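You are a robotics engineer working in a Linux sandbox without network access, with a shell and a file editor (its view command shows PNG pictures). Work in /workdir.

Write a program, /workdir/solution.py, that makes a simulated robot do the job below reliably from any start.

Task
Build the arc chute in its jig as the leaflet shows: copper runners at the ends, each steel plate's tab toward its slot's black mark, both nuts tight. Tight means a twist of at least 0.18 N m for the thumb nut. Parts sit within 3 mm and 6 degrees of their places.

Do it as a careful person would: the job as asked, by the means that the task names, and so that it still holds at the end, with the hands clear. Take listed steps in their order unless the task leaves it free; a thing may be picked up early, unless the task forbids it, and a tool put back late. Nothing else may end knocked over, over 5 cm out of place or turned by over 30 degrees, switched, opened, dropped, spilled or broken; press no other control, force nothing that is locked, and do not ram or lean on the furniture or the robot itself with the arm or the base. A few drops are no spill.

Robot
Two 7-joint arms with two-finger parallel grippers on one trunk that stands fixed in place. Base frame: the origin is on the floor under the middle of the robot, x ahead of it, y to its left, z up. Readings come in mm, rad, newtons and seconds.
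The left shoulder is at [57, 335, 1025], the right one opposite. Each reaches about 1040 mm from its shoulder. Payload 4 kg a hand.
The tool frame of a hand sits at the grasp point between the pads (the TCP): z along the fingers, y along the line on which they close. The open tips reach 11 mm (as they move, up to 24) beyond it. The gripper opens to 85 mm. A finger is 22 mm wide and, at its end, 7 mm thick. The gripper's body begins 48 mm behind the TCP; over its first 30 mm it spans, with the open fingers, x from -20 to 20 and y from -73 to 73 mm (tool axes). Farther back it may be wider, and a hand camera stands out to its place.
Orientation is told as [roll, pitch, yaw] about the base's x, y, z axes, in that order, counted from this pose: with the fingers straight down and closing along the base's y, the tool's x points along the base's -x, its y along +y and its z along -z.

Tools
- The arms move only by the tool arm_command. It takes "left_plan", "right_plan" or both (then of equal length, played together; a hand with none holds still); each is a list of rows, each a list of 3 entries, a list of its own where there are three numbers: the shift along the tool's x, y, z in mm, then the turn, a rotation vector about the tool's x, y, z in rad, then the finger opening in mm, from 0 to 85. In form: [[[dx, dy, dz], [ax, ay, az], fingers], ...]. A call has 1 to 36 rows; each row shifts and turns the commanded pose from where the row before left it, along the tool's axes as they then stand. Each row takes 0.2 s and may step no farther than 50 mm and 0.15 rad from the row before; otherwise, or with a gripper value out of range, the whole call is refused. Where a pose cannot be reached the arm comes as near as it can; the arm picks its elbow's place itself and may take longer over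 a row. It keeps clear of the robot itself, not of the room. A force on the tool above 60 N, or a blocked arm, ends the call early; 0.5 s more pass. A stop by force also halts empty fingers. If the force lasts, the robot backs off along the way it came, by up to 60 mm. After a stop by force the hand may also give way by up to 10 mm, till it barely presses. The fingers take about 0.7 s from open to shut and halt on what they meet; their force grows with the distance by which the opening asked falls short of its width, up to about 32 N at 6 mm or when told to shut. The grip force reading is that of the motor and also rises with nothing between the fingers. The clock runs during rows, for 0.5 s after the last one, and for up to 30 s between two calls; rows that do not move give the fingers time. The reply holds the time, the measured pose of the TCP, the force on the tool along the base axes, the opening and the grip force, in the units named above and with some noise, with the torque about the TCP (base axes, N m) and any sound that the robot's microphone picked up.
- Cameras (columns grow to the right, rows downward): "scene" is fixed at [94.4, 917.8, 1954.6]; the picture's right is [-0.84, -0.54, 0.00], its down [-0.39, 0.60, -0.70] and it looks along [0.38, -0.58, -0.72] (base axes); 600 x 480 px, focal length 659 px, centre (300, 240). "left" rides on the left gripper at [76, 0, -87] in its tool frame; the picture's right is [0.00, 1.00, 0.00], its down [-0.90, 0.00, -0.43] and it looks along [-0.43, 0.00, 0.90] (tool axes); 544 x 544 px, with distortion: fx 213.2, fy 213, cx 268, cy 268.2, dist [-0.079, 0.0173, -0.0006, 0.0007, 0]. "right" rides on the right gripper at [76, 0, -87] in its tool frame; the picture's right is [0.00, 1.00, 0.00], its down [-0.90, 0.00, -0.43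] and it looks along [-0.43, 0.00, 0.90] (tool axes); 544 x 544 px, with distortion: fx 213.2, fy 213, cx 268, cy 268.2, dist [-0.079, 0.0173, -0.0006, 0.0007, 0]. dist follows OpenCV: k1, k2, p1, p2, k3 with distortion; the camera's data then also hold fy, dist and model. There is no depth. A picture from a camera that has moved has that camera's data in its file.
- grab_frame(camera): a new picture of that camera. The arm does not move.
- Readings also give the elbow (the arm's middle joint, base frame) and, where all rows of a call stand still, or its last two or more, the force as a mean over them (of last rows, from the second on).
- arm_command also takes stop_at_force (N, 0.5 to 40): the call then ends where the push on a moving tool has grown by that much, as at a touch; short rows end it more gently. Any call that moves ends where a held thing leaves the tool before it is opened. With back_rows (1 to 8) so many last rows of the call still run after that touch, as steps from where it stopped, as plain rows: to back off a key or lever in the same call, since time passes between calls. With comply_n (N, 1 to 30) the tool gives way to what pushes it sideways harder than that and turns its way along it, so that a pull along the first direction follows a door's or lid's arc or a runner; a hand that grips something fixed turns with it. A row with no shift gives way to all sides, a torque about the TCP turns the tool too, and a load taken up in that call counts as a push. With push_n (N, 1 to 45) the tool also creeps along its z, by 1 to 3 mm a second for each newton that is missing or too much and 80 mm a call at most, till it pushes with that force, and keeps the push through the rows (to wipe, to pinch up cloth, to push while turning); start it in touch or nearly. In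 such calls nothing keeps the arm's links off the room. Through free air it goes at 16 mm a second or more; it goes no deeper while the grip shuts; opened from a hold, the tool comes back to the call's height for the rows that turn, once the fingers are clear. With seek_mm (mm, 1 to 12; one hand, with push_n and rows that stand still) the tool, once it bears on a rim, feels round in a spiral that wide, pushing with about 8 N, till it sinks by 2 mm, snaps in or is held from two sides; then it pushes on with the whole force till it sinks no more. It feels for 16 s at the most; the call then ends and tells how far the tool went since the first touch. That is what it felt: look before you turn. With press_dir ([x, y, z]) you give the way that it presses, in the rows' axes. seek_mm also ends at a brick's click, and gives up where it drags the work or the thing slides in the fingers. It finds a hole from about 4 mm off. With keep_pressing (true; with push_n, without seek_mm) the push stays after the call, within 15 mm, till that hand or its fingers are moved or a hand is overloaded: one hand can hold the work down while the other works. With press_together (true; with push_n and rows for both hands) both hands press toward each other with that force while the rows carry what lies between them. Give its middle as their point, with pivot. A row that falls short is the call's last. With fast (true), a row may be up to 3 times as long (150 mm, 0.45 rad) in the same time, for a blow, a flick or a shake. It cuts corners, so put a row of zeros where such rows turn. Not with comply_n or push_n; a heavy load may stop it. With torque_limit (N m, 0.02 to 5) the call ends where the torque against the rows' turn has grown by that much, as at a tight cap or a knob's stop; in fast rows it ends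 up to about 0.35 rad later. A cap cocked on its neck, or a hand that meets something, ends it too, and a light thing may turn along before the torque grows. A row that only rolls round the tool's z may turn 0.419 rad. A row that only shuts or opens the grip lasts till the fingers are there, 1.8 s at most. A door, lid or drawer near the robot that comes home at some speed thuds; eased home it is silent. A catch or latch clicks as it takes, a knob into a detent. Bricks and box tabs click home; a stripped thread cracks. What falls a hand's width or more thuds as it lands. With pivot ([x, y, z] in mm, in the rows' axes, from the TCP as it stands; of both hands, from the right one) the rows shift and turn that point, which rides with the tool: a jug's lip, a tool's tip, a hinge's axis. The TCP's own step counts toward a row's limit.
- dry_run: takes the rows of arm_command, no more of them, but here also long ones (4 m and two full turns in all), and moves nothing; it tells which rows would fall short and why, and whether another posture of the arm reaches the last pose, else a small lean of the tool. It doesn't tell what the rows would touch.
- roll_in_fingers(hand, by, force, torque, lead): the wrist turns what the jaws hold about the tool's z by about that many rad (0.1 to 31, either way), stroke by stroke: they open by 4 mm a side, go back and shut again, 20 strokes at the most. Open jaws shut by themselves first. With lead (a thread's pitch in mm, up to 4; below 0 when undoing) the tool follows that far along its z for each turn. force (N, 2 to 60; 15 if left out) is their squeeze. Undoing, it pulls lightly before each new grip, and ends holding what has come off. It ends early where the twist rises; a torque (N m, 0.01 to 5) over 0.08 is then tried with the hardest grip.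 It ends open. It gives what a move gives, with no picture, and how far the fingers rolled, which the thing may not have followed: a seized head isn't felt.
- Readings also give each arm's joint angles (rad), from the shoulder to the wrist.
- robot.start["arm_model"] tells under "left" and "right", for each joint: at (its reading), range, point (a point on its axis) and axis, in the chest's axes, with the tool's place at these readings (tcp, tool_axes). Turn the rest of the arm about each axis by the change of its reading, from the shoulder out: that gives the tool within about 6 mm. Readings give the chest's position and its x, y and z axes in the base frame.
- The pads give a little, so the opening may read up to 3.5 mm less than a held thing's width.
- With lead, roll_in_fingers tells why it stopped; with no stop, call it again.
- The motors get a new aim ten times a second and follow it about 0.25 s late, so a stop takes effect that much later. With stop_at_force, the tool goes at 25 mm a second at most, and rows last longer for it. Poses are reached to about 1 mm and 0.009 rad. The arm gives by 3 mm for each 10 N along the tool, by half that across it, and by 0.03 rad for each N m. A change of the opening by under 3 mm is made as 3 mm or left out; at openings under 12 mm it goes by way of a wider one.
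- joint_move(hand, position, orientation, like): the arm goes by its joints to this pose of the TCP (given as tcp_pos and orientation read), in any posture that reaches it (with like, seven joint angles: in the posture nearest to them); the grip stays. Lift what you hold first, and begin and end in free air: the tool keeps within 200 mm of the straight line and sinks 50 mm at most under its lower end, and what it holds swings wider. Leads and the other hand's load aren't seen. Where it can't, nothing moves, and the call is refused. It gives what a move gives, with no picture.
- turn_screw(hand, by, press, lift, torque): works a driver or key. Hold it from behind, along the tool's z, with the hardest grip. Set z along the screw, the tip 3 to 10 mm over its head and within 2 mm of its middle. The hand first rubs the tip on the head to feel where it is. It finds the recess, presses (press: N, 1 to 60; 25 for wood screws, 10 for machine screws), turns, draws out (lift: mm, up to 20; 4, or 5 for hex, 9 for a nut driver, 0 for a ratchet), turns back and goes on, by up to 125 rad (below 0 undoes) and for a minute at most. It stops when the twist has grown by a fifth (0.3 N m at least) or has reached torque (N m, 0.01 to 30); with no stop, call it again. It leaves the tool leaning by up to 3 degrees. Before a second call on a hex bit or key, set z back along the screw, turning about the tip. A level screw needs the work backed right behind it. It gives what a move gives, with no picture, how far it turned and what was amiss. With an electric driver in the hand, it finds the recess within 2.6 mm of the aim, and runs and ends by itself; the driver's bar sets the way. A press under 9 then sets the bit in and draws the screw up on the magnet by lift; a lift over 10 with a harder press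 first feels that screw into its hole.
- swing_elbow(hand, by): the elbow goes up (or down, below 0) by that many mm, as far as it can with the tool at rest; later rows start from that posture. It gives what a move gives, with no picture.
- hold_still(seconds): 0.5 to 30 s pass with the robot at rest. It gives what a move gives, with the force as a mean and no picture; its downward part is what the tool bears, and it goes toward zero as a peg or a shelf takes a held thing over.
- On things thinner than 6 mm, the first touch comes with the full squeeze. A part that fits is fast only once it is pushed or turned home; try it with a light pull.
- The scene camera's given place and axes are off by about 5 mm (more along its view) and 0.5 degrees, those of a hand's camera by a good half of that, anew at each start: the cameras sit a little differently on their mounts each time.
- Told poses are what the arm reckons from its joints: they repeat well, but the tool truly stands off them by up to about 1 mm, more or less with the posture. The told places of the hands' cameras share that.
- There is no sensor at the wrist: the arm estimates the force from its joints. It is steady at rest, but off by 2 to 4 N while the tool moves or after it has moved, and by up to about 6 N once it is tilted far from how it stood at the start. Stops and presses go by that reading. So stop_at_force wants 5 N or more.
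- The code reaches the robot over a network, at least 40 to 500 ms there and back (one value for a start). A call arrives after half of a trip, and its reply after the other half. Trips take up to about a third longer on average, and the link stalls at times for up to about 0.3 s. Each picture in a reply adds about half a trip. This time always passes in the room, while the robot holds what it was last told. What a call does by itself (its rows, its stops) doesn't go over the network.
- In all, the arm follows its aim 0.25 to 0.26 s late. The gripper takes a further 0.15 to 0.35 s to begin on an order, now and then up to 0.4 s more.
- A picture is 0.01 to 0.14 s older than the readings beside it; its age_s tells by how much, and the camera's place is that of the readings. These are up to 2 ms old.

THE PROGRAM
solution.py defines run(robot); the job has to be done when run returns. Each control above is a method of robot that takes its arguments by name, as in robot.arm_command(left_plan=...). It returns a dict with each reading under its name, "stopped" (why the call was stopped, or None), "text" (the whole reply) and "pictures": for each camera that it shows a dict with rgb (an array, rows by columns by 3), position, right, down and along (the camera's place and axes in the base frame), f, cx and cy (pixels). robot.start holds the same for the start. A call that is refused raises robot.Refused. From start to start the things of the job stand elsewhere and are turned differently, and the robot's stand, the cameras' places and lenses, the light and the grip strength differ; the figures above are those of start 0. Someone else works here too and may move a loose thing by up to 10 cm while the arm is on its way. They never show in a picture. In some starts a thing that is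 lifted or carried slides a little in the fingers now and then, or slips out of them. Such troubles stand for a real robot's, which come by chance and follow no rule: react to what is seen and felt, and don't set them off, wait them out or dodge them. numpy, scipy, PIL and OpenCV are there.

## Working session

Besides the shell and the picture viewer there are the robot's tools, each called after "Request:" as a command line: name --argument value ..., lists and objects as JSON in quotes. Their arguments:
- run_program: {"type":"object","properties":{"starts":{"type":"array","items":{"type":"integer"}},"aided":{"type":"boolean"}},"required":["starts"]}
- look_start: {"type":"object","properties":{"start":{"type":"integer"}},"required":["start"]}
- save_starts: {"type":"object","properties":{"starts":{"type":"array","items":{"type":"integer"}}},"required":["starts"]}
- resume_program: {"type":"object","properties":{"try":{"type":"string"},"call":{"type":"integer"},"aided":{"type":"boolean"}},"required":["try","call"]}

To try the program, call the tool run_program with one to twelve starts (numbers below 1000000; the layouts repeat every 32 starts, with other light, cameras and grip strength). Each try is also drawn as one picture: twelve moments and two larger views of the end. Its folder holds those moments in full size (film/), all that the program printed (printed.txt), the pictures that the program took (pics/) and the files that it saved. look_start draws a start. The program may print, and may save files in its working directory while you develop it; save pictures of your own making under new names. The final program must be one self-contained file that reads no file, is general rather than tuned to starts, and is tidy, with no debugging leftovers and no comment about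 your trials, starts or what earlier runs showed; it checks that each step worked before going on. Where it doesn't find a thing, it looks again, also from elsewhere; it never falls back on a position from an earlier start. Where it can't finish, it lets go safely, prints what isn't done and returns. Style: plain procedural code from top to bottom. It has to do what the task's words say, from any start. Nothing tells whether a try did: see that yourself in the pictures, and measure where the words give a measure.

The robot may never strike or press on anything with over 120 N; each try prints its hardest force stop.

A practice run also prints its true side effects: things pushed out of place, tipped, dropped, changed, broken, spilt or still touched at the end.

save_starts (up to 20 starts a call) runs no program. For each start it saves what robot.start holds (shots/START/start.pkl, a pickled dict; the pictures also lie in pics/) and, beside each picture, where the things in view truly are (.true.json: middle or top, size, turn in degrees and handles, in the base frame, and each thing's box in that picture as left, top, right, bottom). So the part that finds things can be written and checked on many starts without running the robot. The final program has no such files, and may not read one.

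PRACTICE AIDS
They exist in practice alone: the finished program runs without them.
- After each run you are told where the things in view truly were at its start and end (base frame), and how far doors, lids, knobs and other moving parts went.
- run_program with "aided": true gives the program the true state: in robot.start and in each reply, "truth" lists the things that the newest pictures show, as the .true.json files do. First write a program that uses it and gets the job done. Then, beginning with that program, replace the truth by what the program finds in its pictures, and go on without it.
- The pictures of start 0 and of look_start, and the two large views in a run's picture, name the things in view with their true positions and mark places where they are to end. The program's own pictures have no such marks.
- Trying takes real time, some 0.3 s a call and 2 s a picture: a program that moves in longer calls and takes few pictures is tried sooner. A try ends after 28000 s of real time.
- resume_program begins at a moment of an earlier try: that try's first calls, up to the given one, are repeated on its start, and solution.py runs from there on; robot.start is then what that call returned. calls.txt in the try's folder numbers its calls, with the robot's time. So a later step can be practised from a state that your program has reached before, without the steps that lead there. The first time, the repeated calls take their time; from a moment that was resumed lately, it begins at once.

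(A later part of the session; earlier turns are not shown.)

```bash
cd /workdir; cat src/b_see.py src/c_find.py
```

```text
# ---------------------------------------------------------------- pictures

def as_view(hand, picture):
    """A white-balanced picture together with the pose and the opening of its hand."""
    rgb = picture["rgb"].astype(np.float32)
    if hand not in mount:
        told = np.eye(4)
        told[:3] = np.column_stack([picture[key] for key in ("right", "down", "along", "position")])
        mount[hand] = inv(tool(hand)) @ told
        red, green, blue = np.moveaxis(rgb, 2, 0)
        bench = (red < 0.78 * green) & (abs(blue - green) < 0.2 * green) & (green > 50)
        gains[hand] = np.float32([95, 150, 150]) / np.median(rgb[bench], axis=0)
    return dict(picture, rgb=rgb * gains[hand], hand=hand, tool=tool(hand), width=reading[hand + "_width"])


def look(robot, hand):
    return as_view(hand, robot.grab_frame(camera=hand)["pictures"][hand])


def eye(view):
    return view["tool"] @ mount[view["hand"]]


def pixels(view, points):
    """Where points that are given in the camera's frame lie in the picture."""
    depth = np.maximum(points[..., 2], 1.0)
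    x, y = np.clip(points[..., 0] / depth, -3, 3), np.clip(points[..., 1] / depth, -3, 3)
    k1, k2, p1, p2, k3 = view["dist"]
    r = x * x + y * y
    bulge = 1 + r * (k1 + r * (k2 + r * k3))
    return np.stack([view["cx"] + view["f"] * (x * bulge + 2 * p1 * x * y + p2 * (r + 2 * x * x)),
                     view["cy"] + view["fy"] * (y * bulge + 2 * p2 * x * y + p1 * (r + 2 * y * y))], axis=-1)


def sampled(image, at):
    flat = at.reshape(-1, 2)[:, ::-1].T
    layers = [map_coordinates(image[..., k], flat, order=1, mode="nearest") for k in range(image.shape[2])]
    return np.stack(layers, axis=-1).reshape(*at.shape[:-1], -1)


def colour_at(view, points):
    return sampled(view["rgb"], pixels(view, placed(inv(eye(view)), points)))


def in_sight(view, points):
    """Which points (camera frame) lie in the picture and are not hidden by the hand's own gripper."""
    at = pixels(view, points)
    framed = np.all((at > 3) & (at < np.array(view["rgb"].shape[1::-1]) - 4), axis=-1)
    camera = mount[view["hand"]]
    ray = points @ camera[:3, :3].T
    share = (11 - camera[0, 3]) / np.minimum(ray[..., 0], -1e-6)
    aside = abs(camera[1, 3] + share * ray[..., 1])
    ahead = camera[2, 3] + share * ray[..., 2] - tip_reach(view["width"])
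    half = view["width"] / 2
    finger = (aside > 0.72 * half - 1) & (ahead < np.where(aside < half + 15, 3, -36))
    return framed & ~((share < 1.001) & (finger | (ahead < -70)))


def kinds(rgb):
    """Sorts colours into those of the things on the bench."""
    green = rgb[..., 1] + 1
    warm, cool = rgb[..., 0] / green, rgb[..., 2] / green
    grey = (warm > 0.82) & (warm < 1.22) & (cool > 0.76) & (cool < 1.2)
    brass = (warm > 0.85) & (warm < 1.55) & (cool < 0.7)
    return {"bench": (warm > 0.4) & (warm < 0.78) & (cool > 0.84) & (cool < 1.16) & (green > 45),
            "hood": (warm > 1.85) & (cool > 0.72), "filter": brass, "nut": brass, "grille": grey & (green < 100),
            "rack": (cool > 1.3) & (warm < 0.85), "leaflet": grey & (green > 135),
            "jig": (warm > 0.9) & (warm < 2.1) & (cool < 0.95)}


# ---------------------------------------------------------------- fitting outlines

def outline(lines, tint=None, step=3.0):
    """Points along the edges of a model, with their directions.

    With a tint, the side to the left of each line, as the camera sees it, has more of that colour.
    """
    points, directions = [], []
    for line in lines:
        for start, end in zip(np.asarray(line, float), np.asarray(line, float)[1:]):
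            count = max(1, round(norm(end - start) / step))
            points += [start + (end - start) * (k + 0.5) / count for k in range(count)]
            directions += [(end - start) / norm(end - start)] * count
    return np.array(points), np.array(directions), tint


def ring(x, y, z, radius, sense=1):
    return [(x + radius * np.cos(a), y + radius * np.sin(a), z) for a in np.linspace(0, 2 * np.pi * sense, 17)]


def rectangle(half_x, half_y, z):
    return [(half_x * i, half_y * j, z) for i, j in ((1, -1), (1, 1), (-1, 1), (-1, -1), (1, -1))]


def edge_steps(view, frame, edges, offsets):
    """How sharply the colour steps across each edge point, at these offsets in pixels."""
    points, directions, tint = edges
    at = pixels(view, placed(frame, points))
    along = pixels(view, placed(frame, points + directions)) - at
    across = along[:, ::-1] * [1, -1] / norm(along, axis=1, keepdims=True)
    probes = at[:, None] + offsets[:, None] * across[:, None]
    step = sampled(view["rgb"], probes + across[:, None]) - sampled(view["rgb"], probes - across[:, None])
    return at, across, norm(step, axis=2) if tint is None else step @ np.array(tint) / norm(tint)


def fit(sights, start, spread, reaches, masked=True):
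    """Adjusts parameters until the model's edges lie on those of the pictures.

    sights(parameters) lists (view, the model's pose in that camera's frame, edges). The parameters
    stay near start, by spread. Returns them with the share of the edges that were found.
    """
    start = values = np.array(start, float)
    share = 0.0
    for reach in reaches:
        offsets = np.arange(-reach, reach + 0.1, 0.25)
        hits, wanted = [], 0
        for view, frame, edges in sights(values):
            at, across, steps = edge_steps(view, frame, edges, offsets)
            best = np.argmax(steps * (1 - 0.4 * (offsets / reach) ** 2), axis=1)
            near = np.clip(best[:, None] + np.arange(-5, 6), 0, len(offsets) - 1)
            crest = np.take_along_axis(steps, near, axis=1)
            peak = crest.max(axis=1)
            crest = np.maximum(crest - 0.7 * peak[:, None], 0) + 1e-9
            found = at + across * ((crest * offsets[near]).sum(axis=1) / crest.sum(axis=1))[:, None]
            seen = in_sight(view, placed(frame, edges[0])) | (not masked)
            inside = (best > 0) & (best < len(offsets) - 1)
            hits.append((found, across, seen * inside * np.clip((peak - 6) / 25, 0, 1)))
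            wanted += seen.sum()

        def misses(trial):
            return np.concatenate([((pixels(view, placed(frame, edges[0])) - found) * across).sum(axis=1)
                                   for (view, frame, edges), (found, across, _) in zip(sights(trial), hits)])

        trust = np.concatenate([hit[2] for hit in hits])
        for tolerance in (reach, reach / 3, 0.5):
            weight = trust / (1 + (misses(values) / tolerance) ** 2)
            values = least_squares(lambda trial: np.r_[misses(trial) * weight, (trial - start) / spread],
                                   values, method="lm", max_nfev=3 * len(values) + 3).x
        share = np.sum((trust > 0.2) & (abs(misses(values)) < 1)) / max(wanted, 1)
    return values, share


# ---------------------------------------------------------------- finding things

LIGHT, DARK, RED, YELLOW, BLUE = (1, 1, 1), (-1, -1, -1), (2, -1, -1), (1, 0.4, -0.8), (-1, -1, 1)
CELL = 2.5
GRID = np.stack(np.meshgrid(np.arange(400, 1200, CELL), np.arange(-800, 800, CELL), indexing="ij"), axis=-1)
HOUSING = outline([rectangle(28, 96, HOUSING_TOP), [(18, -69.5, HOUSING_TOP), (-18, -69.5, HOUSING_TOP)],
                   [(-18, 69.5, HOUSING_TOP), (18, 69.5, HOUSING_TOP)]], LIGHT, step=2.0)


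def edges_of(kind):
    length, width, height = SIZE[kind]
    if kind == "nut":
        return [outline([ring(0, 0, height, 13.3)], YELLOW), outline([ring(0, 0, height, 2.8, -1)], YELLOW)]
    rim, holes = {"hood": (RED, LIGHT), "filter": (YELLOW, LIGHT), "grille": (DARK, LIGHT)}[kind]
    return [outline([rectangle(length / 2, width / 2, height)], rim),
            outline([ring(x, 0, height, 3.6, -1) for x in (STUD, -STUD)], holes)]


def pad_edges(width):
    """The light strips on the finger pads' sides, in the tool frame."""
    lines = []
    for side in (1, -1):
        inner, outer, tip = side * (width / 2 + 1.75), side * (width / 2 + 7), tip_reach(width)
        lines += [[(11, inner, tip - 7), (11, inner, tip - 34)][::side],
                  [(11, outer, tip - 34), (11, outer, tip - 14)][::side],
                  [(11, inner + side, tip - 37.2), (11, outer - side, tip - 37.2)][::side]]
    return outline(lines, LIGHT, step=1.0)


def calibrate(views, jig):
    """Finds how a camera sits on its hand from the finger pads and the housing; returns the housing's pose."""
    hand = views[0]["hand"]
    told = mount[hand]
    pads = [pad_edges(view["width"]) for view in views]

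    def sights(values):
        camera, housing = inv(told @ pose(*values[:6])), jig @ pose(*values[6:8], 0, values[8])
        return ([(view, camera @ inv(view["tool"]) @ housing, HOUSING) for view in views]
                + [(view, camera, edges) for view, edges in zip(views, pads)])

    values, share = fit(sights, np.zeros(9), [4, 4, 4, 0.4, 0.4, 0.4, 20, 20, 5], (12, 8, 5, 3, 2), masked=False)
    LOG("calibrate", hand, values, share)  #dev
    if share < 0.6:
        raise Unfinished(f"the {hand} camera could not make out the housing")
    mount[hand] = told @ pose(*values[:6])
    return jig @ pose(*values[6:8], 0, values[8])


def from_above(views, height):
    """Maps of the bench at this height, one for each kind of colour, each cell from the nearest camera."""
    points = np.dstack([GRID, np.full(GRID.shape[:2], BENCH + height)])
    rgb, nearest = np.zeros(points.shape, np.float32), np.full(GRID.shape[:2], np.inf)
    for view in views:
        local = placed(inv(eye(view)), points)
        better = in_sight(view, local) & (norm(local, axis=2) < nearest)
        rgb[better], nearest[better] = sampled(view["rgb"], pixels(view, local[better])), norm(local[better], axis=1)
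    return {kind: cells & (nearest < np.inf) for kind, cells in kinds(rgb).items()} | {"seen": nearest < np.inf}


def patterns(kind, x, y):
    """Where, in a thing's own frame, its colour should show and where the bench should."""
    if kind == "nut":
        return np.hypot(x, y) < 11, abs(np.hypot(x, y) - 25) < 5
    if kind == "leaflet":
        x = x + SIZE[kind][0] / 2
        return (abs(y) < 208) & (x > 0) & (x < 25), (abs(y) < 245) & (x < 12) & (x > -20) & ((x < 0) | (abs(y) > 215))
    beyond = np.maximum(abs(x) - SIZE[kind][0] / 2, abs(y) - SIZE[kind][1] / 2)
    solid = (beyond > -7) | (abs(x) > 72) | (kind != "hood")
    return (beyond < 0) & solid, (beyond > 3) & (beyond < 22)


def find(views, kind, count=1, near=None):
    """Rough poses of the best matches for a kind of thing; near limits the search to round a place."""
    maps = from_above(views, {"jig": 20, "rack": RACK_FLOOR, "leaflet": 0}.get(kind, 0.8 * SIZE[kind][2]))
    own = maps[kind].astype(np.float32)
    bare = maps["bench"] + np.float32(0.4) * ~maps["seen"] - own * (kind == "nut")
    half = int(np.hypot(*SIZE[kind][:2]) / 2 / CELL) + 16
    x, y = np.mgrid[-half:half + 1, -half:half + 1] * CELL
    best, turn = np.zeros(own.shape), np.zeros(own.shape)
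    for yaw in {"nut": [0], "leaflet": range(-45, 46, 3)}.get(kind, range(-90, 90, 3)):
        cos, sin = np.cos(np.radians(yaw)), np.sin(np.radians(yaw))
        inner, outer = patterns(kind, x * cos + y * sin, y * cos - x * sin)
        score = cv2.filter2D(own, -1, inner / inner.sum()) * cv2.filter2D(bare, -1, outer / outer.sum())
        turn[score > best], best = yaw, np.maximum(best, score)
    if near is not None:
        best *= norm(GRID - near[:2, 3], axis=2) < 140
    found = []
    while len(found) < count and best.max() > 0.42:
        cell = np.unravel_index(best.argmax(), best.shape)
        found.append(pose(*GRID[cell], BENCH, turn[cell]))
        LOG("find", kind, found[-1], best.max())  #dev
        best *= norm(GRID - GRID[cell], axis=2) > max(SIZE[kind]) * 0.8
    return found


def rack_edges(side):
    """A rack's front edge and the foot of its outer end, which the plates leave in view."""
    x, y = SIZE["rack"][0] / 2, SIZE["rack"][1] / 2
    return [outline([[(-x, y, RACK_FLOOR), (-x, -y, RACK_FLOOR)], [(x * side, y * side, 0), (-x * side, y * side, 0)]], BLUE)]


def refine(view, edges, rough, reaches=(14, 8, 4, 2)):
    """The exact pose of a thing that lies level near a rough pose, or None if it isn't there."""
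    camera = inv(eye(view))
    values, share = fit(lambda v: [(view, camera @ rough @ pose(v[0], v[1], 0, v[2]), part) for part in edges],
                        np.zeros(3), [20, 20, 5], reaches)
    LOG("refine", values, share)  #dev
    return rough @ pose(values[0], values[1], 0, values[2]) if share > 0.5 else None


def measure_held(view, hand, held, edges, give):
    """A held part's pose in the tool frame, for it may have slid between the pads.

    give tells how far it may have shifted and turned, in the order of a pose's six numbers.
    """
    camera = inv(eye(view)) @ housing[view["hand"]] @ inv(housing[hand]) @ tool(hand) @ held
    pad = pose(*placed(inv(held), (0, 0, 13)))

    def slid(values):
        return pad @ pose(*values) @ inv(pad)

    def contrast(values):
        frame = camera @ slid(values)
        steps = [edge_steps(view, frame, part, np.array([-0.7, 0.7]))[2].max(axis=1) for part in edges]
        return sum(np.sqrt(np.clip(step, 0, 40)).mean() for step in steps) - 0.01 * norm(values)

    ranges = [np.arange(-count, count + 1) * 1.5 for count in (2.6 * np.array(give)).astype(int)]
    start = max(itertools.product(*ranges), key=contrast)
    values, share = fit(lambda trial: [(view, camera @ slid(trial), part) for part in edges], start, give, (4, 2.5, 1.5))
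    LOG("measure", start, contrast(start), values, share, tool(hand) @ held @ slid(values))  #dev
    return held @ slid(values) if share > 0.5 else held


def plate_outline(tab):
    """The outline of a splitter plate, whose tab is at +x, or of a runner (tab 0) in its own x-z plane."""
    top = [(22, 62), (20, 62), (20, 78), (6, 78), (6, 62)] if tab else [(22, 62), (7, 62), (7, 78), (-7, 78), (-7, 62)]
    foot = [(-12.5, 0), (5, 35), (12.5, 0)] if tab else []
    return [(x, 0, z) for x, z in [(-22, 62), (-22, 0), *foot, (22, 0), *top, (-22, 62)]]


def top_lines(view, slot, tab, offsets):
    """How plainly the bright upper edges of a plate with its tab to this side show, at offsets across its slot."""
    lines = [(-5, 5, 78), (10, 19, 62), (-19, -10, 62)] if tab == 0 else [(8 * tab, 18 * tab, 78), (0, -19 * tab, 62)]
    strengths = []
    for start, end, height in lines:
        x, y, aside = np.meshgrid(np.linspace(start, end, 6), np.asarray(offsets) * height / 78, [-3, 0, 3])
        light = colour_at(view, placed(slot, np.stack([x, y + aside, np.full(x.shape, height)], -1))).max(axis=-1)
        strengths.append(np.median(light[..., 1] - np.maximum(light[..., 0], light[..., 2]), axis=1))
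    return np.min(strengths, axis=0)


def read_rack(view, rack):
    """Lists the plates in a rack, each as its pose and 1, a runner as its pose and 0."""
    found, offsets = [], np.arange(-3.5, 3.6, 0.5)
    for place in RACK_SLOTS:
        slot = rack @ pose(0, place, RACK_FLOOR)
        strength, tab = max((top_lines(view, slot, tab, offsets).max(), tab) for tab in (-1, 0, 1))
        LOG("rack", place, [top_lines(view, slot, tab, offsets).max() for tab in (-1, 0, 1)])  #dev
        if strength > 20:
            found.append((slot @ pose(yaw=180 * (tab < 0)), abs(tab)))
    return found


def read_marks(view, jig):
    """For each slot the side of its black mark (1 away from the robot); 0 for the runners' end slots."""
    x, y = np.meshgrid([-25.5, 25.5], SLOTS[1:-1])
    near, far = colour_at(view, placed(jig, np.dstack([x, y, np.full(x.shape, HOUSING_TOP)]))).sum(axis=2).T
    LOG("marks", near / far)  #dev
    if np.any(np.minimum(near, far) > 0.75 * np.maximum(near, far)):
        raise Unfinished("the slots' marks could not be read")
    return [0, *np.sign(near - far).astype(int), 0]
```

```bash
cd /workdir; cat src/g_lost.py; cat rep.py dev.py state.py build.sh mk.sh tests/sab.py; ls runs | tail -20
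```

```text
# ---------------------------------------------------------------- finding a fallen plate

PLATE_MIDDLE = np.array([0, 0, 39.0])
# How a fallen plate may rest: the mean and the spread of its roll and of its turn in its own plane.
RESTS = ((90, 4, 0, 180), (90, 30, 0, 180), (0, 5, 90, 8), (0, 3, 0, 3), (0, 25, 0, 180))


def shine(view, tab, bright):
    """A picture with two more layers: where lit steel shows (copper for a runner), and where no bright box does."""
    rgb = view["rgb"]
    if tab:
        metal = (1.8 * rgb.min(axis=2) - 0.8 * rgb.max(axis=2) - 65) / 60
    else:
        metal = (rgb[..., 0] - 1.5 * abs(rgb[..., 1:] - rgb[..., :1] * [0.6, 0.36]).sum(axis=2) - 40) / 90
    free = np.ones(metal.shape, np.uint8)
    for frame, size in bright:
        spots = np.array(list(itertools.product(np.linspace(-0.5, 0.5, 7), repeat=3))) + [0, 0, 0.5]
        spots = placed(inv(eye(view)) @ frame, spots * size)
        spots = spots[spots[:, 2] > 0.4 * norm(spots, axis=1)]
        if len(spots) > 2:
            cv2.fillConvexPoly(free, cv2.convexHull(np.rint(pixels(view, spots)).astype(np.int32)), 0)
    return dict(view, rgb=np.dstack([rgb, np.clip(metal, 0, 1), cv2.erode(free, np.ones((5, 5)))]))


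def metal_at(views, points):
    """The share of the views in which these points look like lit metal."""
    shown, counted = 0, 0.5
    for view in views:
        local = placed(inv(eye(view)), points)
        metal, free = np.moveaxis(sampled(view["rgb"][..., 3:], pixels(view, local)), -1, 0)
        free = free * in_sight(view, local)
        shown, counted = shown + metal * free, counted + free
    return shown / counted


def likeness(turns, middles, tab, metal, views):
    """How well plates at these poses match: a face that looks up is bright, or else the upper rims are."""
    rim, directions, _ = outline([plate_outline(tab)], step=7.0)
    axes = turns.as_matrix().transpose(0, 2, 1)
    points, outward = (rim - PLATE_MIDDLE) @ axes + middles[:, None], np.cross(directions, (0, -1, 0)) @ axes
    lying = abs(axes[:, None, 1, 2:]) > 0.55
    inner = metal(points - 3 * outward * lying)
    outer = sum(metal(points + np.where(lying, 3.5 * outward, side * axes[:, None, 1])) for side in (4, -4)) / 2
    notch = (abs(rim[:, 0]) < 12.5) & (rim[:, 2] < 36)
    weight = np.where(lying[..., 0], 1, np.clip((outward[..., 2] - 0.55) / 0.3, 0, 1) * ~notch)
    score = (weight * (inner - outer)).sum(axis=1) / (weight.sum(axis=1) + 1.5)
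    for view in views:
        step = colour_at(view, points + 1.2 * outward) - colour_at(view, points - 1.2 * outward)
        score += np.tanh(norm(step[..., :3], axis=2) / 40).mean(axis=1) / len(views)
    lowest = points[..., 2].min(axis=1) - BENCH
    return score - 0.002 * lowest + 0.05 * np.minimum(lowest, 0)


def climb(turns, middles, judge, steps, dice):
    """Improves these poses by random trials; each step gives the trials' size and how many poses go on."""
    for step, keep in steps:
        origin, trial = np.divmod(np.arange(len(middles) * 40), 40)
        scale = (step * dice.random(len(origin)) * (trial > 0))[:, None]
        turns = Rotation.from_rotvec(dice.normal(size=(len(origin), 3)) * scale / 25) * turns[origin]
        middles = middles[origin] + dice.normal(size=(len(origin), 3)) * scale
        scores = judge(turns, middles).reshape(-1, 40)
        best = (np.arange(len(scores)) * 40 + scores.argmax(axis=1))[np.argsort(-scores.max(axis=1))[:keep]]
        turns, middles = turns[best], middles[best]
    return turns, middles, scores.max()


def locate_plate(views, tab, near):
    """The pose of a loose plate round a place, and how well it matches."""
    bright = [(plate @ pose(z=61), (46, 7, 2)) for plate, _ in plates]
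    bright += [(plate @ pose(13 * kind, 0, 62), (16, 7, 17)) for plate, kind in plates]
    bright += boxes_of("jig", things["jig"][0])[:3] + [box for frame in things["leaflet"] for box in boxes_of("leaflet", frame)]
    views, dice = [shine(view, tab, bright) for view in views], np.random.default_rng(0)
    corner = np.array([max(near[0] - 190, 500), near[1] - 180, BENCH])
    cells = corner + 2 * np.moveaxis(np.indices((200, 180, 55)), 0, -1)
    volume = np.stack([metal_at(views, layer) for layer in cells])
    seeds = cells[volume >= min(0.6, volume.max())]
    volume = np.pad(volume, 1)

    def coarse(points):
        index = np.clip(np.rint((points - corner) / 2).astype(int) + 1, 0, np.array(volume.shape) - 1)
        return volume[index[..., 0], index[..., 1], index[..., 2]]

    def rough(turns, middles):
        return likeness(turns, middles, tab, coarse, [])

    def exact(turns, middles):
        return likeness(turns, middles, tab, lambda points: metal_at(views, points), views)

    rim, found, count = outline([plate_outline(tab)], step=8.0)[0] - PLATE_MIDDLE, [], 40000
    for roll, roll_spread, spin, spin_spread in RESTS:
        angles = dice.normal([0, roll, spin], [360, roll_spread, spin_spread], (count, 3))
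        turns = Rotation.from_euler("ZXY", angles * dice.choice([1, -1], (count, 1)), degrees=True)
        spots = rim @ turns.as_matrix().transpose(0, 2, 1)
        upper = np.argmax(dice.random(spots.shape[:2]) + spots[..., 2] / 30 * (roll == 0), axis=1)
        middles = dice.choice(seeds, count) - spots[np.arange(count), upper]
        middles[::2, 2] = BENCH + 2 - spots[::2, :, 2].min(axis=1)
        best = np.argsort(-rough(turns, middles))[:150]
        turns, middles, _ = climb(turns[best], middles[best], rough, [(6, 150), (5, 100), (4, 60), (3, 40), (2, 20)], dice)
        turns, middles, score = climb(turns, middles, exact, [(2, 20), (2, 12), (2, 8), (2, 5)] + [(1.2, 3)] * 8, dice)
        found.append((score, pose(*middles[0], *turns[0].as_euler("ZYX", degrees=True)) @ pose(*-PLATE_MIDDLE)))
    LOG("located", [score for score, _ in found])  #dev
    score, plate = max(found, key=lambda entry: entry[0])
    plate = raised(plate, -abs(plate[2, 1]))
    middle = placed(plate, PLATE_MIDDLE)
    if abs(plate[2, 1]) > 0.993 and middle[2] < BENCH + 4.5:
        plate = pose(*middle[:2], BENCH + 1, heading(plate), 0, 90 * np.sign(plate[2, 1])) @ pose(*-PLATE_MIDDLE)
    return plate @ pose(yaw=180 * (tab == 0 and plate[0, 0] < 0)), score


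import sys,glob,re,pickle
for d in sorted(glob.glob(f'/workdir/runs/{sys.argv[1]}_start*'),key=lambda d:int(d.split('start')[1])):
    L=open(d+'/log.txt').read().split('\n');out=[];last='0 t0';press=[];strokes=[];grips=[]
    for l in L:
        if re.match(r'\d+ t\d',l): last=l
        n=last.split()[0]
        short=lambda l:re.sub(r' F \[.*?STOP.*?\): ',' STOP ',l).replace('fit_plates>fit_plate>','').replace('>reach_for','')[:135]
        if 'STOP' in l and not re.search(r'(turn_plate|thread|press|pick_up|recover_plate|lay_flat|lay_down) <.*force on|torque grew|it sank|left the tool|\(dev\)',l): out.append(short(l))
        m=re.match(r'# measure \[.*?\] \S+ \[(.*?)\] (\S+)',l)
        if m and (max(abs(float(x)) for x in m.group(1).split())>3 or float(m.group(2))<.6): out.append(f'{n} slid [{m.group(1)}] {m.group(2)}')
        if re.match(r'# (UNFIN|Traceback|NOTE|LOST|odd|found|SABO)|\w+Error',l): out.append(n+' '+l[2:230])
        if l.startswith('# stand') and abs(float(l.split()[-1][:-1]))>2: out.append(n+' '+l)
        if l.startswith('# plan') and ('False' in l or 'None' in l): out.append(n+' '+l[2:150])
        if l.startswith('# pickup'): out.append(n+' '+l[2:150])
        if l.startswith('# refine') and (float(l.split()[-1])<.55): out.append(n+' '+l)
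        if l.startswith('# pressed'): press.append('%.1f'%float(l.split()[-1])+('' if 'True' in l else '!'))
        if l.startswith('# stroke'): strokes.append('.' if float(l.split()[2])>110 else '%d'%(float(l.split()[2])/10))
        if l.startswith('# gripped'): grips.append(' '.join(l.split()[2:4])[1:])
    print('==',d.split('/')[-1],*last.split()[:2])
    if 's' in sys.argv[2:]: print('   press',*press,'| strokes',''.join(strokes),'| grips',', '.join(grips))
    odd=[o.split()[0] for o in out if 'out of reach' in o and ' odd ' in o]
    if odd: print('   short at',*odd[:12])
    for o in out:
        if not('out of reach' in o and ' odd ' in o): print('  ',re.sub(r'(\d)\.\d\b',r'\1',o) if 'slid' not in o else o)
import glob,types,sys
import data
from data import *
def load():
    m=types.ModuleType('sol');exec(compile(''.join(open(f).read() for f in sorted(glob.glob('/workdir/src/[a-z]_*.py'))),'sol','exec'),m.__dict__);return m
S=load()
np.set_printoptions(precision=2,suppress=True,linewidth=200)
def view(d,h=None):
    h=h or list(d['pictures'])[0]
    S.reading.update({k:v for k,v in d.items() if k!='pictures'});return S.as_view(h,d['pictures'][h])
def views(s):
    S.mount.clear();S.gains.clear()
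    return {h:{n:view(raw(s,h,n),h) for n in('s','r','j0','j1','w')} for h in('left','right')}
def draw(v,frame,edges,sc=3,crop=None,col=(255,0,255),im=None):
    import cv2
    at=S.pixels(v,S.placed(frame,edges[0]))
    if im is None: im=cv2.resize(np.clip(v['rgb'],0,255).astype(np.uint8),None,fx=sc,fy=sc,interpolation=cv2.INTER_CUBIC)
    for a,ok in zip(at,S.in_sight(v,S.placed(frame,edges[0]))): cv2.circle(im,tuple(int(round((c+.5)*sc-.5)) for c in a),1,col if ok else (255,255,0),-1)
    if crop:
        c=at.mean(0);x,y=[int(np.clip(k-crop/2,0,544-crop)*sc) for k in c];im=im[y:y+crop*sc,x:x+crop*sc]
    return im
def sheet(ims,cols,out='v/a.png'):
    from PIL import Image
    h=max(i.shape[0] for i in ims);w=max(i.shape[1] for i in ims);W=np.zeros((h*-(-len(ims)//cols),w*cols,3),np.uint8)
    for k,i in enumerate(ims): W[k//cols*h:k//cols*h+i.shape[0],k%cols*w:k%cols*w+i.shape[1]]=i
    Image.fromarray(W).save(out)

def rec(run,k):
    import cv2
    d=pickle.load(open(f'/workdir/runs/{run}/p{k:03d}.pkl','rb'));d['pic']['rgb']=cv2.imdecode(d['pic']['rgb'],1)
    for n in('reading','mount','gains','housing'): getattr(S,n).clear();getattr(S,n).update(d[n])
    v=S.as_view(d['hand'],d['pic']);v['truth']=d['truth'];v['where']=d['where'];return v
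def img(v): return np.clip(v['rgb'],0,255).astype(np.uint8)
S._F['echo']=1
import sys,pickle,numpy as np
d=pickle.load(open(f'/workdir/runs/{sys.argv[1]}/p{int(sys.argv[2]):03d}.pkl','rb'))
print("def restore(robot):\n    reading.update(robot.start)")
for n in('mount','gains','housing'):
    for h,v in d[n].items(): print(f"    {n}['{h}'] = np.array({np.round(np.array(v,float),6).tolist()})")
print("    for h in SIDE: aim[h], opening[h] = tool(h), (0 if reading[h+'_finger_force'] > 15 else min(85, round(reading[h+'_width'])))")
print("    things['jig'] = [housing['left']]")
#!/bin/bash
cd /workdir
if [ "$1" = final ]; then cat src/[a-y]_*.py | grep -v '#dev' > solution.py; else cat src/[a-z]_*.py > solution.py; fi
python3 -c "import solution"; wc -l solution.py
#!/bin/bash
# dev build with a test body that replaces run()
cd /workdir; cat src/[a-y]_*.py tests/$1.py src/z_dev.py > solution.py; python3 -c "import solution"
_fit = fit_plate
_rng = []
def fit_plate(robot, hand, plate, place, mark):
    if not _rng: _rng.append(np.random.default_rng(int(robot.start["pictures"]["scene"]["rgb"].sum()) + SEED))
    r = _rng[0]
    _F["drop"] = None if r.random() > CHANCE else r.uniform(25, 130) if r.random() < 0.6 else r.uniform(100, 350)
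    _fit(robot, hand, plate, place, mark)
    _F["drop"] = None
def stack(robot, kind): pass
def start_nut(robot, along): pass
def tighten(robot, hand): pass
SEED, CHANCE = 0, 0.45
021_start27
021_start8
022_start8
023_start1
024_start26
024_start8
025_start12
025_start8
026_start32
026_start33
026_start45
026_start46
026_start47
026_start49
026_start52
026_start53
026_start54
026_start55
026_start57
026_start63
```

```bash
cd /workdir; grep -n "pick_up\|touched\|pickup\|found" runs/026_start47/log.txt | cut -c1-220 | head -70
```

```text
186:# found <613.5 218.4 741.0 | -65.0 0.0 -90.0> 1.74
187:# pickup 54.89 [left <619.6 205.3 749.2 | 115.0 4.0 180.0> 85 2 [15 0 39] 78]
188:136 t324 r fit_plates>fit_plate>recover_plate>pick_up>park>travel>reach_for <469.6 -450.1 1080.1 | 0.0 -25.0 179.9> w 85.1 F [-0.3, -1.1, 2.7] Tz -0.05  
189:137 t330 l fit_plates>fit_plate>recover_plate>pick_up>travel>reach_for <618.6 208.7 793.8 | 115.1 3.7 -179.9> w 85.1 F [0.2, -0.1, 1.8] Tz 0.08  
190:138 t332 l fit_plates>fit_plate>recover_plate>pick_up <618.9 206.1 757.2 | 115.1 3.7 -179.9> w 85.1 F [1.2, -1.1, 2.1] Tz 0.21  
191:139 t334 l fit_plates>fit_plate>recover_plate>pick_up <619.3 206.0 751.8 | 115.1 4.1 179.9> w 85.1 F [-0.1, -0.2, 1.9] Tz 0.17  STOP stopped in row 8 (left hand): the force on the tool changed by as much as was asked
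192:# touched <0.6 0.0 -2.6 | -0.1 -0.1 -0.1>
193:140 t337 l fit_plates>fit_plate>recover_plate>pick_up>grip <624.5 205.0 767.3 | 114.8 4.5 179.2> w 0.0 F [-0.2, -0.7, 4.1] Tz 0.08  STOP stopped in row 1 (left hand): the held thing left the tool; the commanded pose 
221:# found <617.6 218.6 741.0 | -62.1 0.0 -90.0> 1.74
222:# pickup 55.60 [left <601.7 231.5 752.5 | 117.9 4.0 180.0> 76 2 [-18 0 31] 62]
223:160 t386 r fit_plates>fit_plate>recover_plate>pick_up>park>travel>reach_for <469.8 -449.9 1080.8 | 0.0 -25.0 179.9> w 85.1 F [2.8, -1.6, 2.6] Tz 0.07  
224:161 t391 l fit_plates>fit_plate>recover_plate>pick_up>travel>reach_for <600.3 234.5 797.9 | 117.8 4.3 179.9> w 76.0 F [0.9, -0.3, 2.5] Tz 0.12  
225:162 t394 l fit_plates>fit_plate>recover_plate>pick_up <602.0 231.7 759.6 | 117.8 3.9 -179.9> w 76.0 F [2.2, -0.9, 1.4] Tz -0.01  
226:163 t396 l fit_plates>fit_plate>recover_plate>pick_up <602.5 231.8 755.2 | 117.8 3.8 180.0> w 76.0 F [-0.8, -2.3, 2.1] Tz 0.04  STOP stopped in row 7 (left hand): the force on the tool changed by as much as was asked
227:# touched <-0.3 0.9 -2.7 | 0.1 0.2 0.0>
228:164 t398 l fit_plates>fit_plate>recover_plate>pick_up>grip <605.4 230.1 767.1 | 117.9 4.3 179.8> w 0.0 F [0.6, -1.4, 1.4] Tz -0.06  STOP stopped in row 1 (left hand): the held thing left the tool; the commanded pose 
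256:# found <624.3 219.6 741.0 | -61.7 0.0 -90.0> 1.73
257:# pickup 55.66 [left <608.3 232.3 752.5 | 118.3 4.0 180.0> 76 2 [-18 0 31] 62]
258:184 t445 r fit_plates>fit_plate>recover_plate>pick_up>park>travel>reach_for <470.0 -450.5 1079.8 | 0.0 -25.0 179.9> w 85.1 F [-0.2, -1.8, 1.2] Tz 0.01  
259:185 t452 l fit_plates>fit_plate>recover_plate>pick_up>travel>reach_for <607.2 235.7 797.1 | 118.2 3.9 179.9> w 76.4 F [1.6, -1.0, 1.9] Tz 0.13  
260:186 t454 l fit_plates>fit_plate>recover_plate>pick_up <608.6 233.2 760.6 | 118.2 3.9 179.9> w 76.4 F [0.1, -0.6, 2.0] Tz -0.05  
261:187 t456 l fit_plates>fit_plate>recover_plate>pick_up <608.4 233.3 755.3 | 118.2 3.8 180.0> w 76.4 F [0.7, -0.1, 3.1] Tz -0.14  STOP stopped in row 8 (left hand): the force on the tool changed by as much as was asked
262:# touched <0.6 0.5 -2.9 | 0.1 0.2 0.0>
263:188 t459 l fit_plates>fit_plate>recover_plate>pick_up>grip <612.8 232.8 766.3 | 118.3 4.5 179.5> w 0.0 F [1.3, -0.1, 18.4] Tz -0.04  
295:# found <634.9 222.1 741.0 | -61.9 0.0 -90.0> 1.69
296:# pickup 55.76 [left <618.9 234.9 752.5 | 118.1 4.0 180.0> 76 2 [-18 0 31] 62]
297:212 t515 r fit_plates>fit_plate>recover_plate>pick_up>park>travel>reach_for <470.2 -449.9 1079.6 | 0.0 -25.0 179.9> w 85.1 F [-1.5, -1.2, 0.6] Tz 0.02  
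298:213 t521 l fit_plates>fit_plate>recover_plate>pick_up>travel>reach_for <617.8 237.8 798.0 | 118.2 4.0 179.9> w 76.4 F [0.3, -1.1, 0.8] Tz 0.03  
299:214 t523 l fit_plates>fit_plate>recover_plate>pick_up <619.0 235.3 760.1 | 118.2 4.0 179.9> w 76.4 F [2.6, 0.3, 0.9] Tz 0.26  
300:215 t525 l fit_plates>fit_plate>recover_plate>pick_up <619.1 235.1 755.3 | 118.2 3.9 179.9> w 76.4 F [-0.4, 0.7, 2.3] Tz 0.35  STOP stopped in row 7 (left hand): the force on the tool changed by as much as was asked;
301:# touched <-0.1 0.2 -2.8 | -0.1 0.1 -0.1>
302:216 t528 l fit_plates>fit_plate>recover_plate>pick_up>grip <621.2 233.4 766.7 | 117.8 4.2 179.8> w 0.0 F [1.5, -1.1, 0.2] Tz 0.03  STOP stopped in row 1 (left hand): the held thing left the tool; the commanded pose i
330:# found <642.5 223.5 741.0 | -61.5 0.0 -90.0> 1.67
331:# pickup 55.83 [left <626.5 236.2 752.5 | 118.5 4.0 180.0> 76 2 [-18 0 31] 62]
332:236 t576 r fit_plates>fit_plate>recover_plate>pick_up>park>travel>reach_for <469.3 -450.0 1080.5 | 0.0 -25.0 179.9> w 85.1 F [0.7, -1.5, 1.6] Tz 0.06  
333:237 t582 l fit_plates>fit_plate>recover_plate>pick_up>travel>reach_for <624.4 239.0 797.3 | 118.2 3.8 -179.5> w 76.4 F [0.8, -1.2, 1.0] Tz 0.03  
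334:238 t584 l fit_plates>fit_plate>recover_plate>pick_up <625.6 237.2 759.4 | 118.7 3.8 179.8> w 76.0 F [0.6, -0.2, 1.1] Tz 0.16  
335:239 t586 l fit_plates>fit_plate>recover_plate>pick_up <626.5 236.7 755.2 | 118.7 3.9 179.9> w 76.4 F [-0.3, -1.4, 4.0] Tz 0.15  STOP stopped in row 7 (left hand): the force on the tool changed by as much as was asked
336:# touched <0.2 0.2 -2.7 | -0.2 0.1 -0.1>
337:240 t590 l fit_plates>fit_plate>recover_plate>pick_up>grip <628.6 234.5 766.1 | 118.4 4.4 179.7> w 0.0 F [-2.1, -0.5, 17.5] Tz 0.13  
370:# found <656.6 227.0 741.0 | -63.2 0.0 -90.0> 1.66
371:# pickup 55.98 [left <640.9 240.2 752.5 | 116.8 4.0 180.0> 76 2 [-18 0 31] 62]
372:265 t648 r fit_plates>fit_plate>recover_plate>pick_up>park>travel>reach_for <470.2 -450.1 1079.6 | 0.0 -25.1 -179.9> w 85.1 F [0.5, -1.8, 1.1] Tz -0.17  
373:266 t654 l fit_plates>fit_plate>recover_plate>pick_up>travel>reach_for <640.6 243.1 797.8 | 116.7 4.1 179.8> w 76.4 F [-0.8, -1.1, 1.1] Tz -0.09  
374:267 t656 l fit_plates>fit_plate>recover_plate>pick_up <641.0 240.4 759.9 | 116.7 4.1 179.8> w 76.4 F [0.7, 0.2, 0.7] Tz 0.14  
375:268 t658 l fit_plates>fit_plate>recover_plate>pick_up <641.2 240.4 755.2 | 116.7 4.1 179.8> w 76.4 F [2.3, -0.6, 3.7] Tz 0.13  STOP stopped in row 7 (left hand): the force on the tool changed by as much as was asked;
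376:# touched <-0.1 0.3 -2.7 | 0.2 -0.1 -0.2>
377:269 t660 l fit_plates>fit_plate>recover_plate>pick_up>grip <642.5 237.9 766.2 | 116.9 4.3 179.6> w 0.0 F [-2.6, -1.4, 17.1] Tz 0.06  
407:# found <666.7 229.9 741.0 | -63.8 0.0 -90.0> 1.67
408:# pickup 56.08 [left <651.2 243.2 752.5 | 116.2 4.0 180.0> 76 2 [-18 0 31] 62]
409:291 t712 r fit_plates>fit_plate>recover_plate>pick_up>park>travel>reach_for <470.0 -449.7 1079.8 | 0.0 -25.1 -179.9> w 85.1 F [1.4, -2.2, 2.6] Tz 0.07  
410:292 t718 l fit_plates>fit_plate>recover_plate>pick_up>travel>reach_for <650.3 245.3 796.7 | 116.4 4.0 180.0> w 76.4 F [0.7, -1.0, 0.9] Tz 0.16  
411:293 t720 l fit_plates>fit_plate>recover_plate>pick_up <650.4 244.2 760.9 | 116.4 3.9 180.0> w 76.4 F [0.1, -0.8, 0.7] Tz 0.28  
412:294 t722 l fit_plates>fit_plate>recover_plate>pick_up <651.1 243.4 755.2 | 116.4 3.9 180.0> w 76.4 F [1.1, -2.3, 2.4] Tz 0.19  STOP stopped in row 8 (left hand): the force on the tool changed by as much as was asked;
413:# touched <0.0 0.0 -2.7 | -0.2 0.1 -0.0>
414:295 t724 l fit_plates>fit_plate>recover_plate>pick_up>grip <654.8 243.1 766.9 | 116.0 4.0 179.7> w 19.2 F [-0.4, -0.1, 2.9] Tz 0.12  STOP stopped in row 1 (left hand): the held thing left the tool; the commanded pose
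442:# found <674.8 232.8 741.0 | -63.9 0.0 -90.0> 1.68
443:# pickup 58.91 [left <687.6 239.0 758.7 | 26.1 4.0 180.0> 51.00 0 [0 0 52] 44]
444:315 t772 r fit_plates>fit_plate>recover_plate>pick_up>park>travel>reach_for <469.7 -449.5 1079.6 | -0.0 -25.1 -179.9> w 85.1 F [-0.1, -1.3, 0.6] Tz 0.04  
445:316 t776 l fit_plates>fit_plate>recover_plate>pick_up>travel>reach_for <690.1 240.1 803.4 | 26.2 3.9 180.0> w 51.1 F [0.6, -1.0, 1.3] Tz 0.15  
446:317 t779 l fit_plates>fit_plate>recover_plate>pick_up <688.1 239.2 766.5 | 26.2 3.9 -179.9> w 51.1 F [0.5, 0.4, 0.6] Tz 0.29  
447:318 t781 l fit_plates>fit_plate>recover_plate>pick_up <687.9 238.4 761.7 | 26.2 3.9 180.0> w 51.1 F [0.3, -1.6, 2.6] Tz 0.28  STOP stopped in row 7 (left hand): the force on the tool changed by as much as was asked; 
448:# touched <-0.2 0.7 -3.0 | -0.1 0.1 -0.0>
449:319 t783 l fit_plates>fit_plate>recover_plate>pick_up>grip <689.8 238.5 766.9 | 25.8 3.8 179.8> w 0.0 F [0.6, -1.7, 7.9] Tz 0.21  
478:# found <676.7 230.8 741.0 | -68.4 0.0 -90.0> 1.72
479:# pickup 58.94 [left <689.9 236.1 758.7 | 21.6 4.0 180.0> 51.00 0 [0 0 52] 44]
480:340 t830 r fit_plates>fit_plate>recover_plate>pick_up>park>travel>reach_for <469.8 -450.0 1079.7 | 0.0 -25.1 -179.9> w 85.1 F [1.2, -2.1, 1.7] Tz 0.03  
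481:341 t834 l fit_plates>fit_plate>recover_plate>pick_up>travel>reach_for <693.7 236.4 803.7 | 21.5 4.0 -179.8> w 51.1 F [-0.8, -0.5, 1.3] Tz 0.18  
482:342 t837 l fit_plates>fit_plate>recover_plate>pick_up <690.3 237.0 765.9 | 21.5 4.1 -179.7> w 51.1 F [-0.2, 0.0, 1.9] Tz 0.27  
483:343 t839 l fit_plates>fit_plate>recover_plate>pick_up <690.3 236.0 761.5 | 21.8 3.8 180.0> w 51.1 F [-0.9, 0.0, 1.9] Tz 0.15  STOP stopped in row 8 (left hand): the force on the tool changed by as much as was asked; 
```

```bash
cd /workdir; python3 rep.py 026 s | cut -c1-190 | awk '/^== 026_start5[37]/{p=1} /^== 026_start(54|63)/{p=0} p'
```

```text
== 026_start53 411 t959
   press 0.5 -0.1 -0.5 -0.3 -0.1 -0.1 -0.2 -0.5 -0.2 -0.1 -0.1 -0.1 0.1 -0.1 -0.5 0.2 0.2 | strokes  | grips -0.2 0.0, 1.4 0.2, 1.1 -0.9, -0.3 0.1, -0.1 -0.1, 0.2 0.5
   108 slid [-1.00 -0.00 -2.06 -0.00 -3.48 -0.00] 0.94
   359 odd {'heard': 'thud'}
   360 LOST nut <611 305 910 | -1 -34 179>
   377 slid [0.16 0.06 -1.91 -0.00 -0.00 -0.00] 0.59
   409 UNFINISHED a nut is missing from its stud
   409 odd {'heard': 'thud'}
== 026_start57 506 t1174
   press -0.8 -0.5 -0.3 -0.1 -0.1 0.1 0.1 0.1 -0.7 -0.6 -0.1 -0.8 -0.7 -0.7 0.2 -0.1 0.2 0.1 4.3 4.3 4.2 | strokes ..................2.00025855433 | grips 0.7 0.7, 0.5 -0.1, 0.1 -0.1, -0.3 0
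   171 t400 l insert_plate <707 -45 869 | 179 31 -179> w 2 STOP the force on the tool changed by as much as was asked; the c
   503 UNFINISHED a nut is not tight on the grille
```

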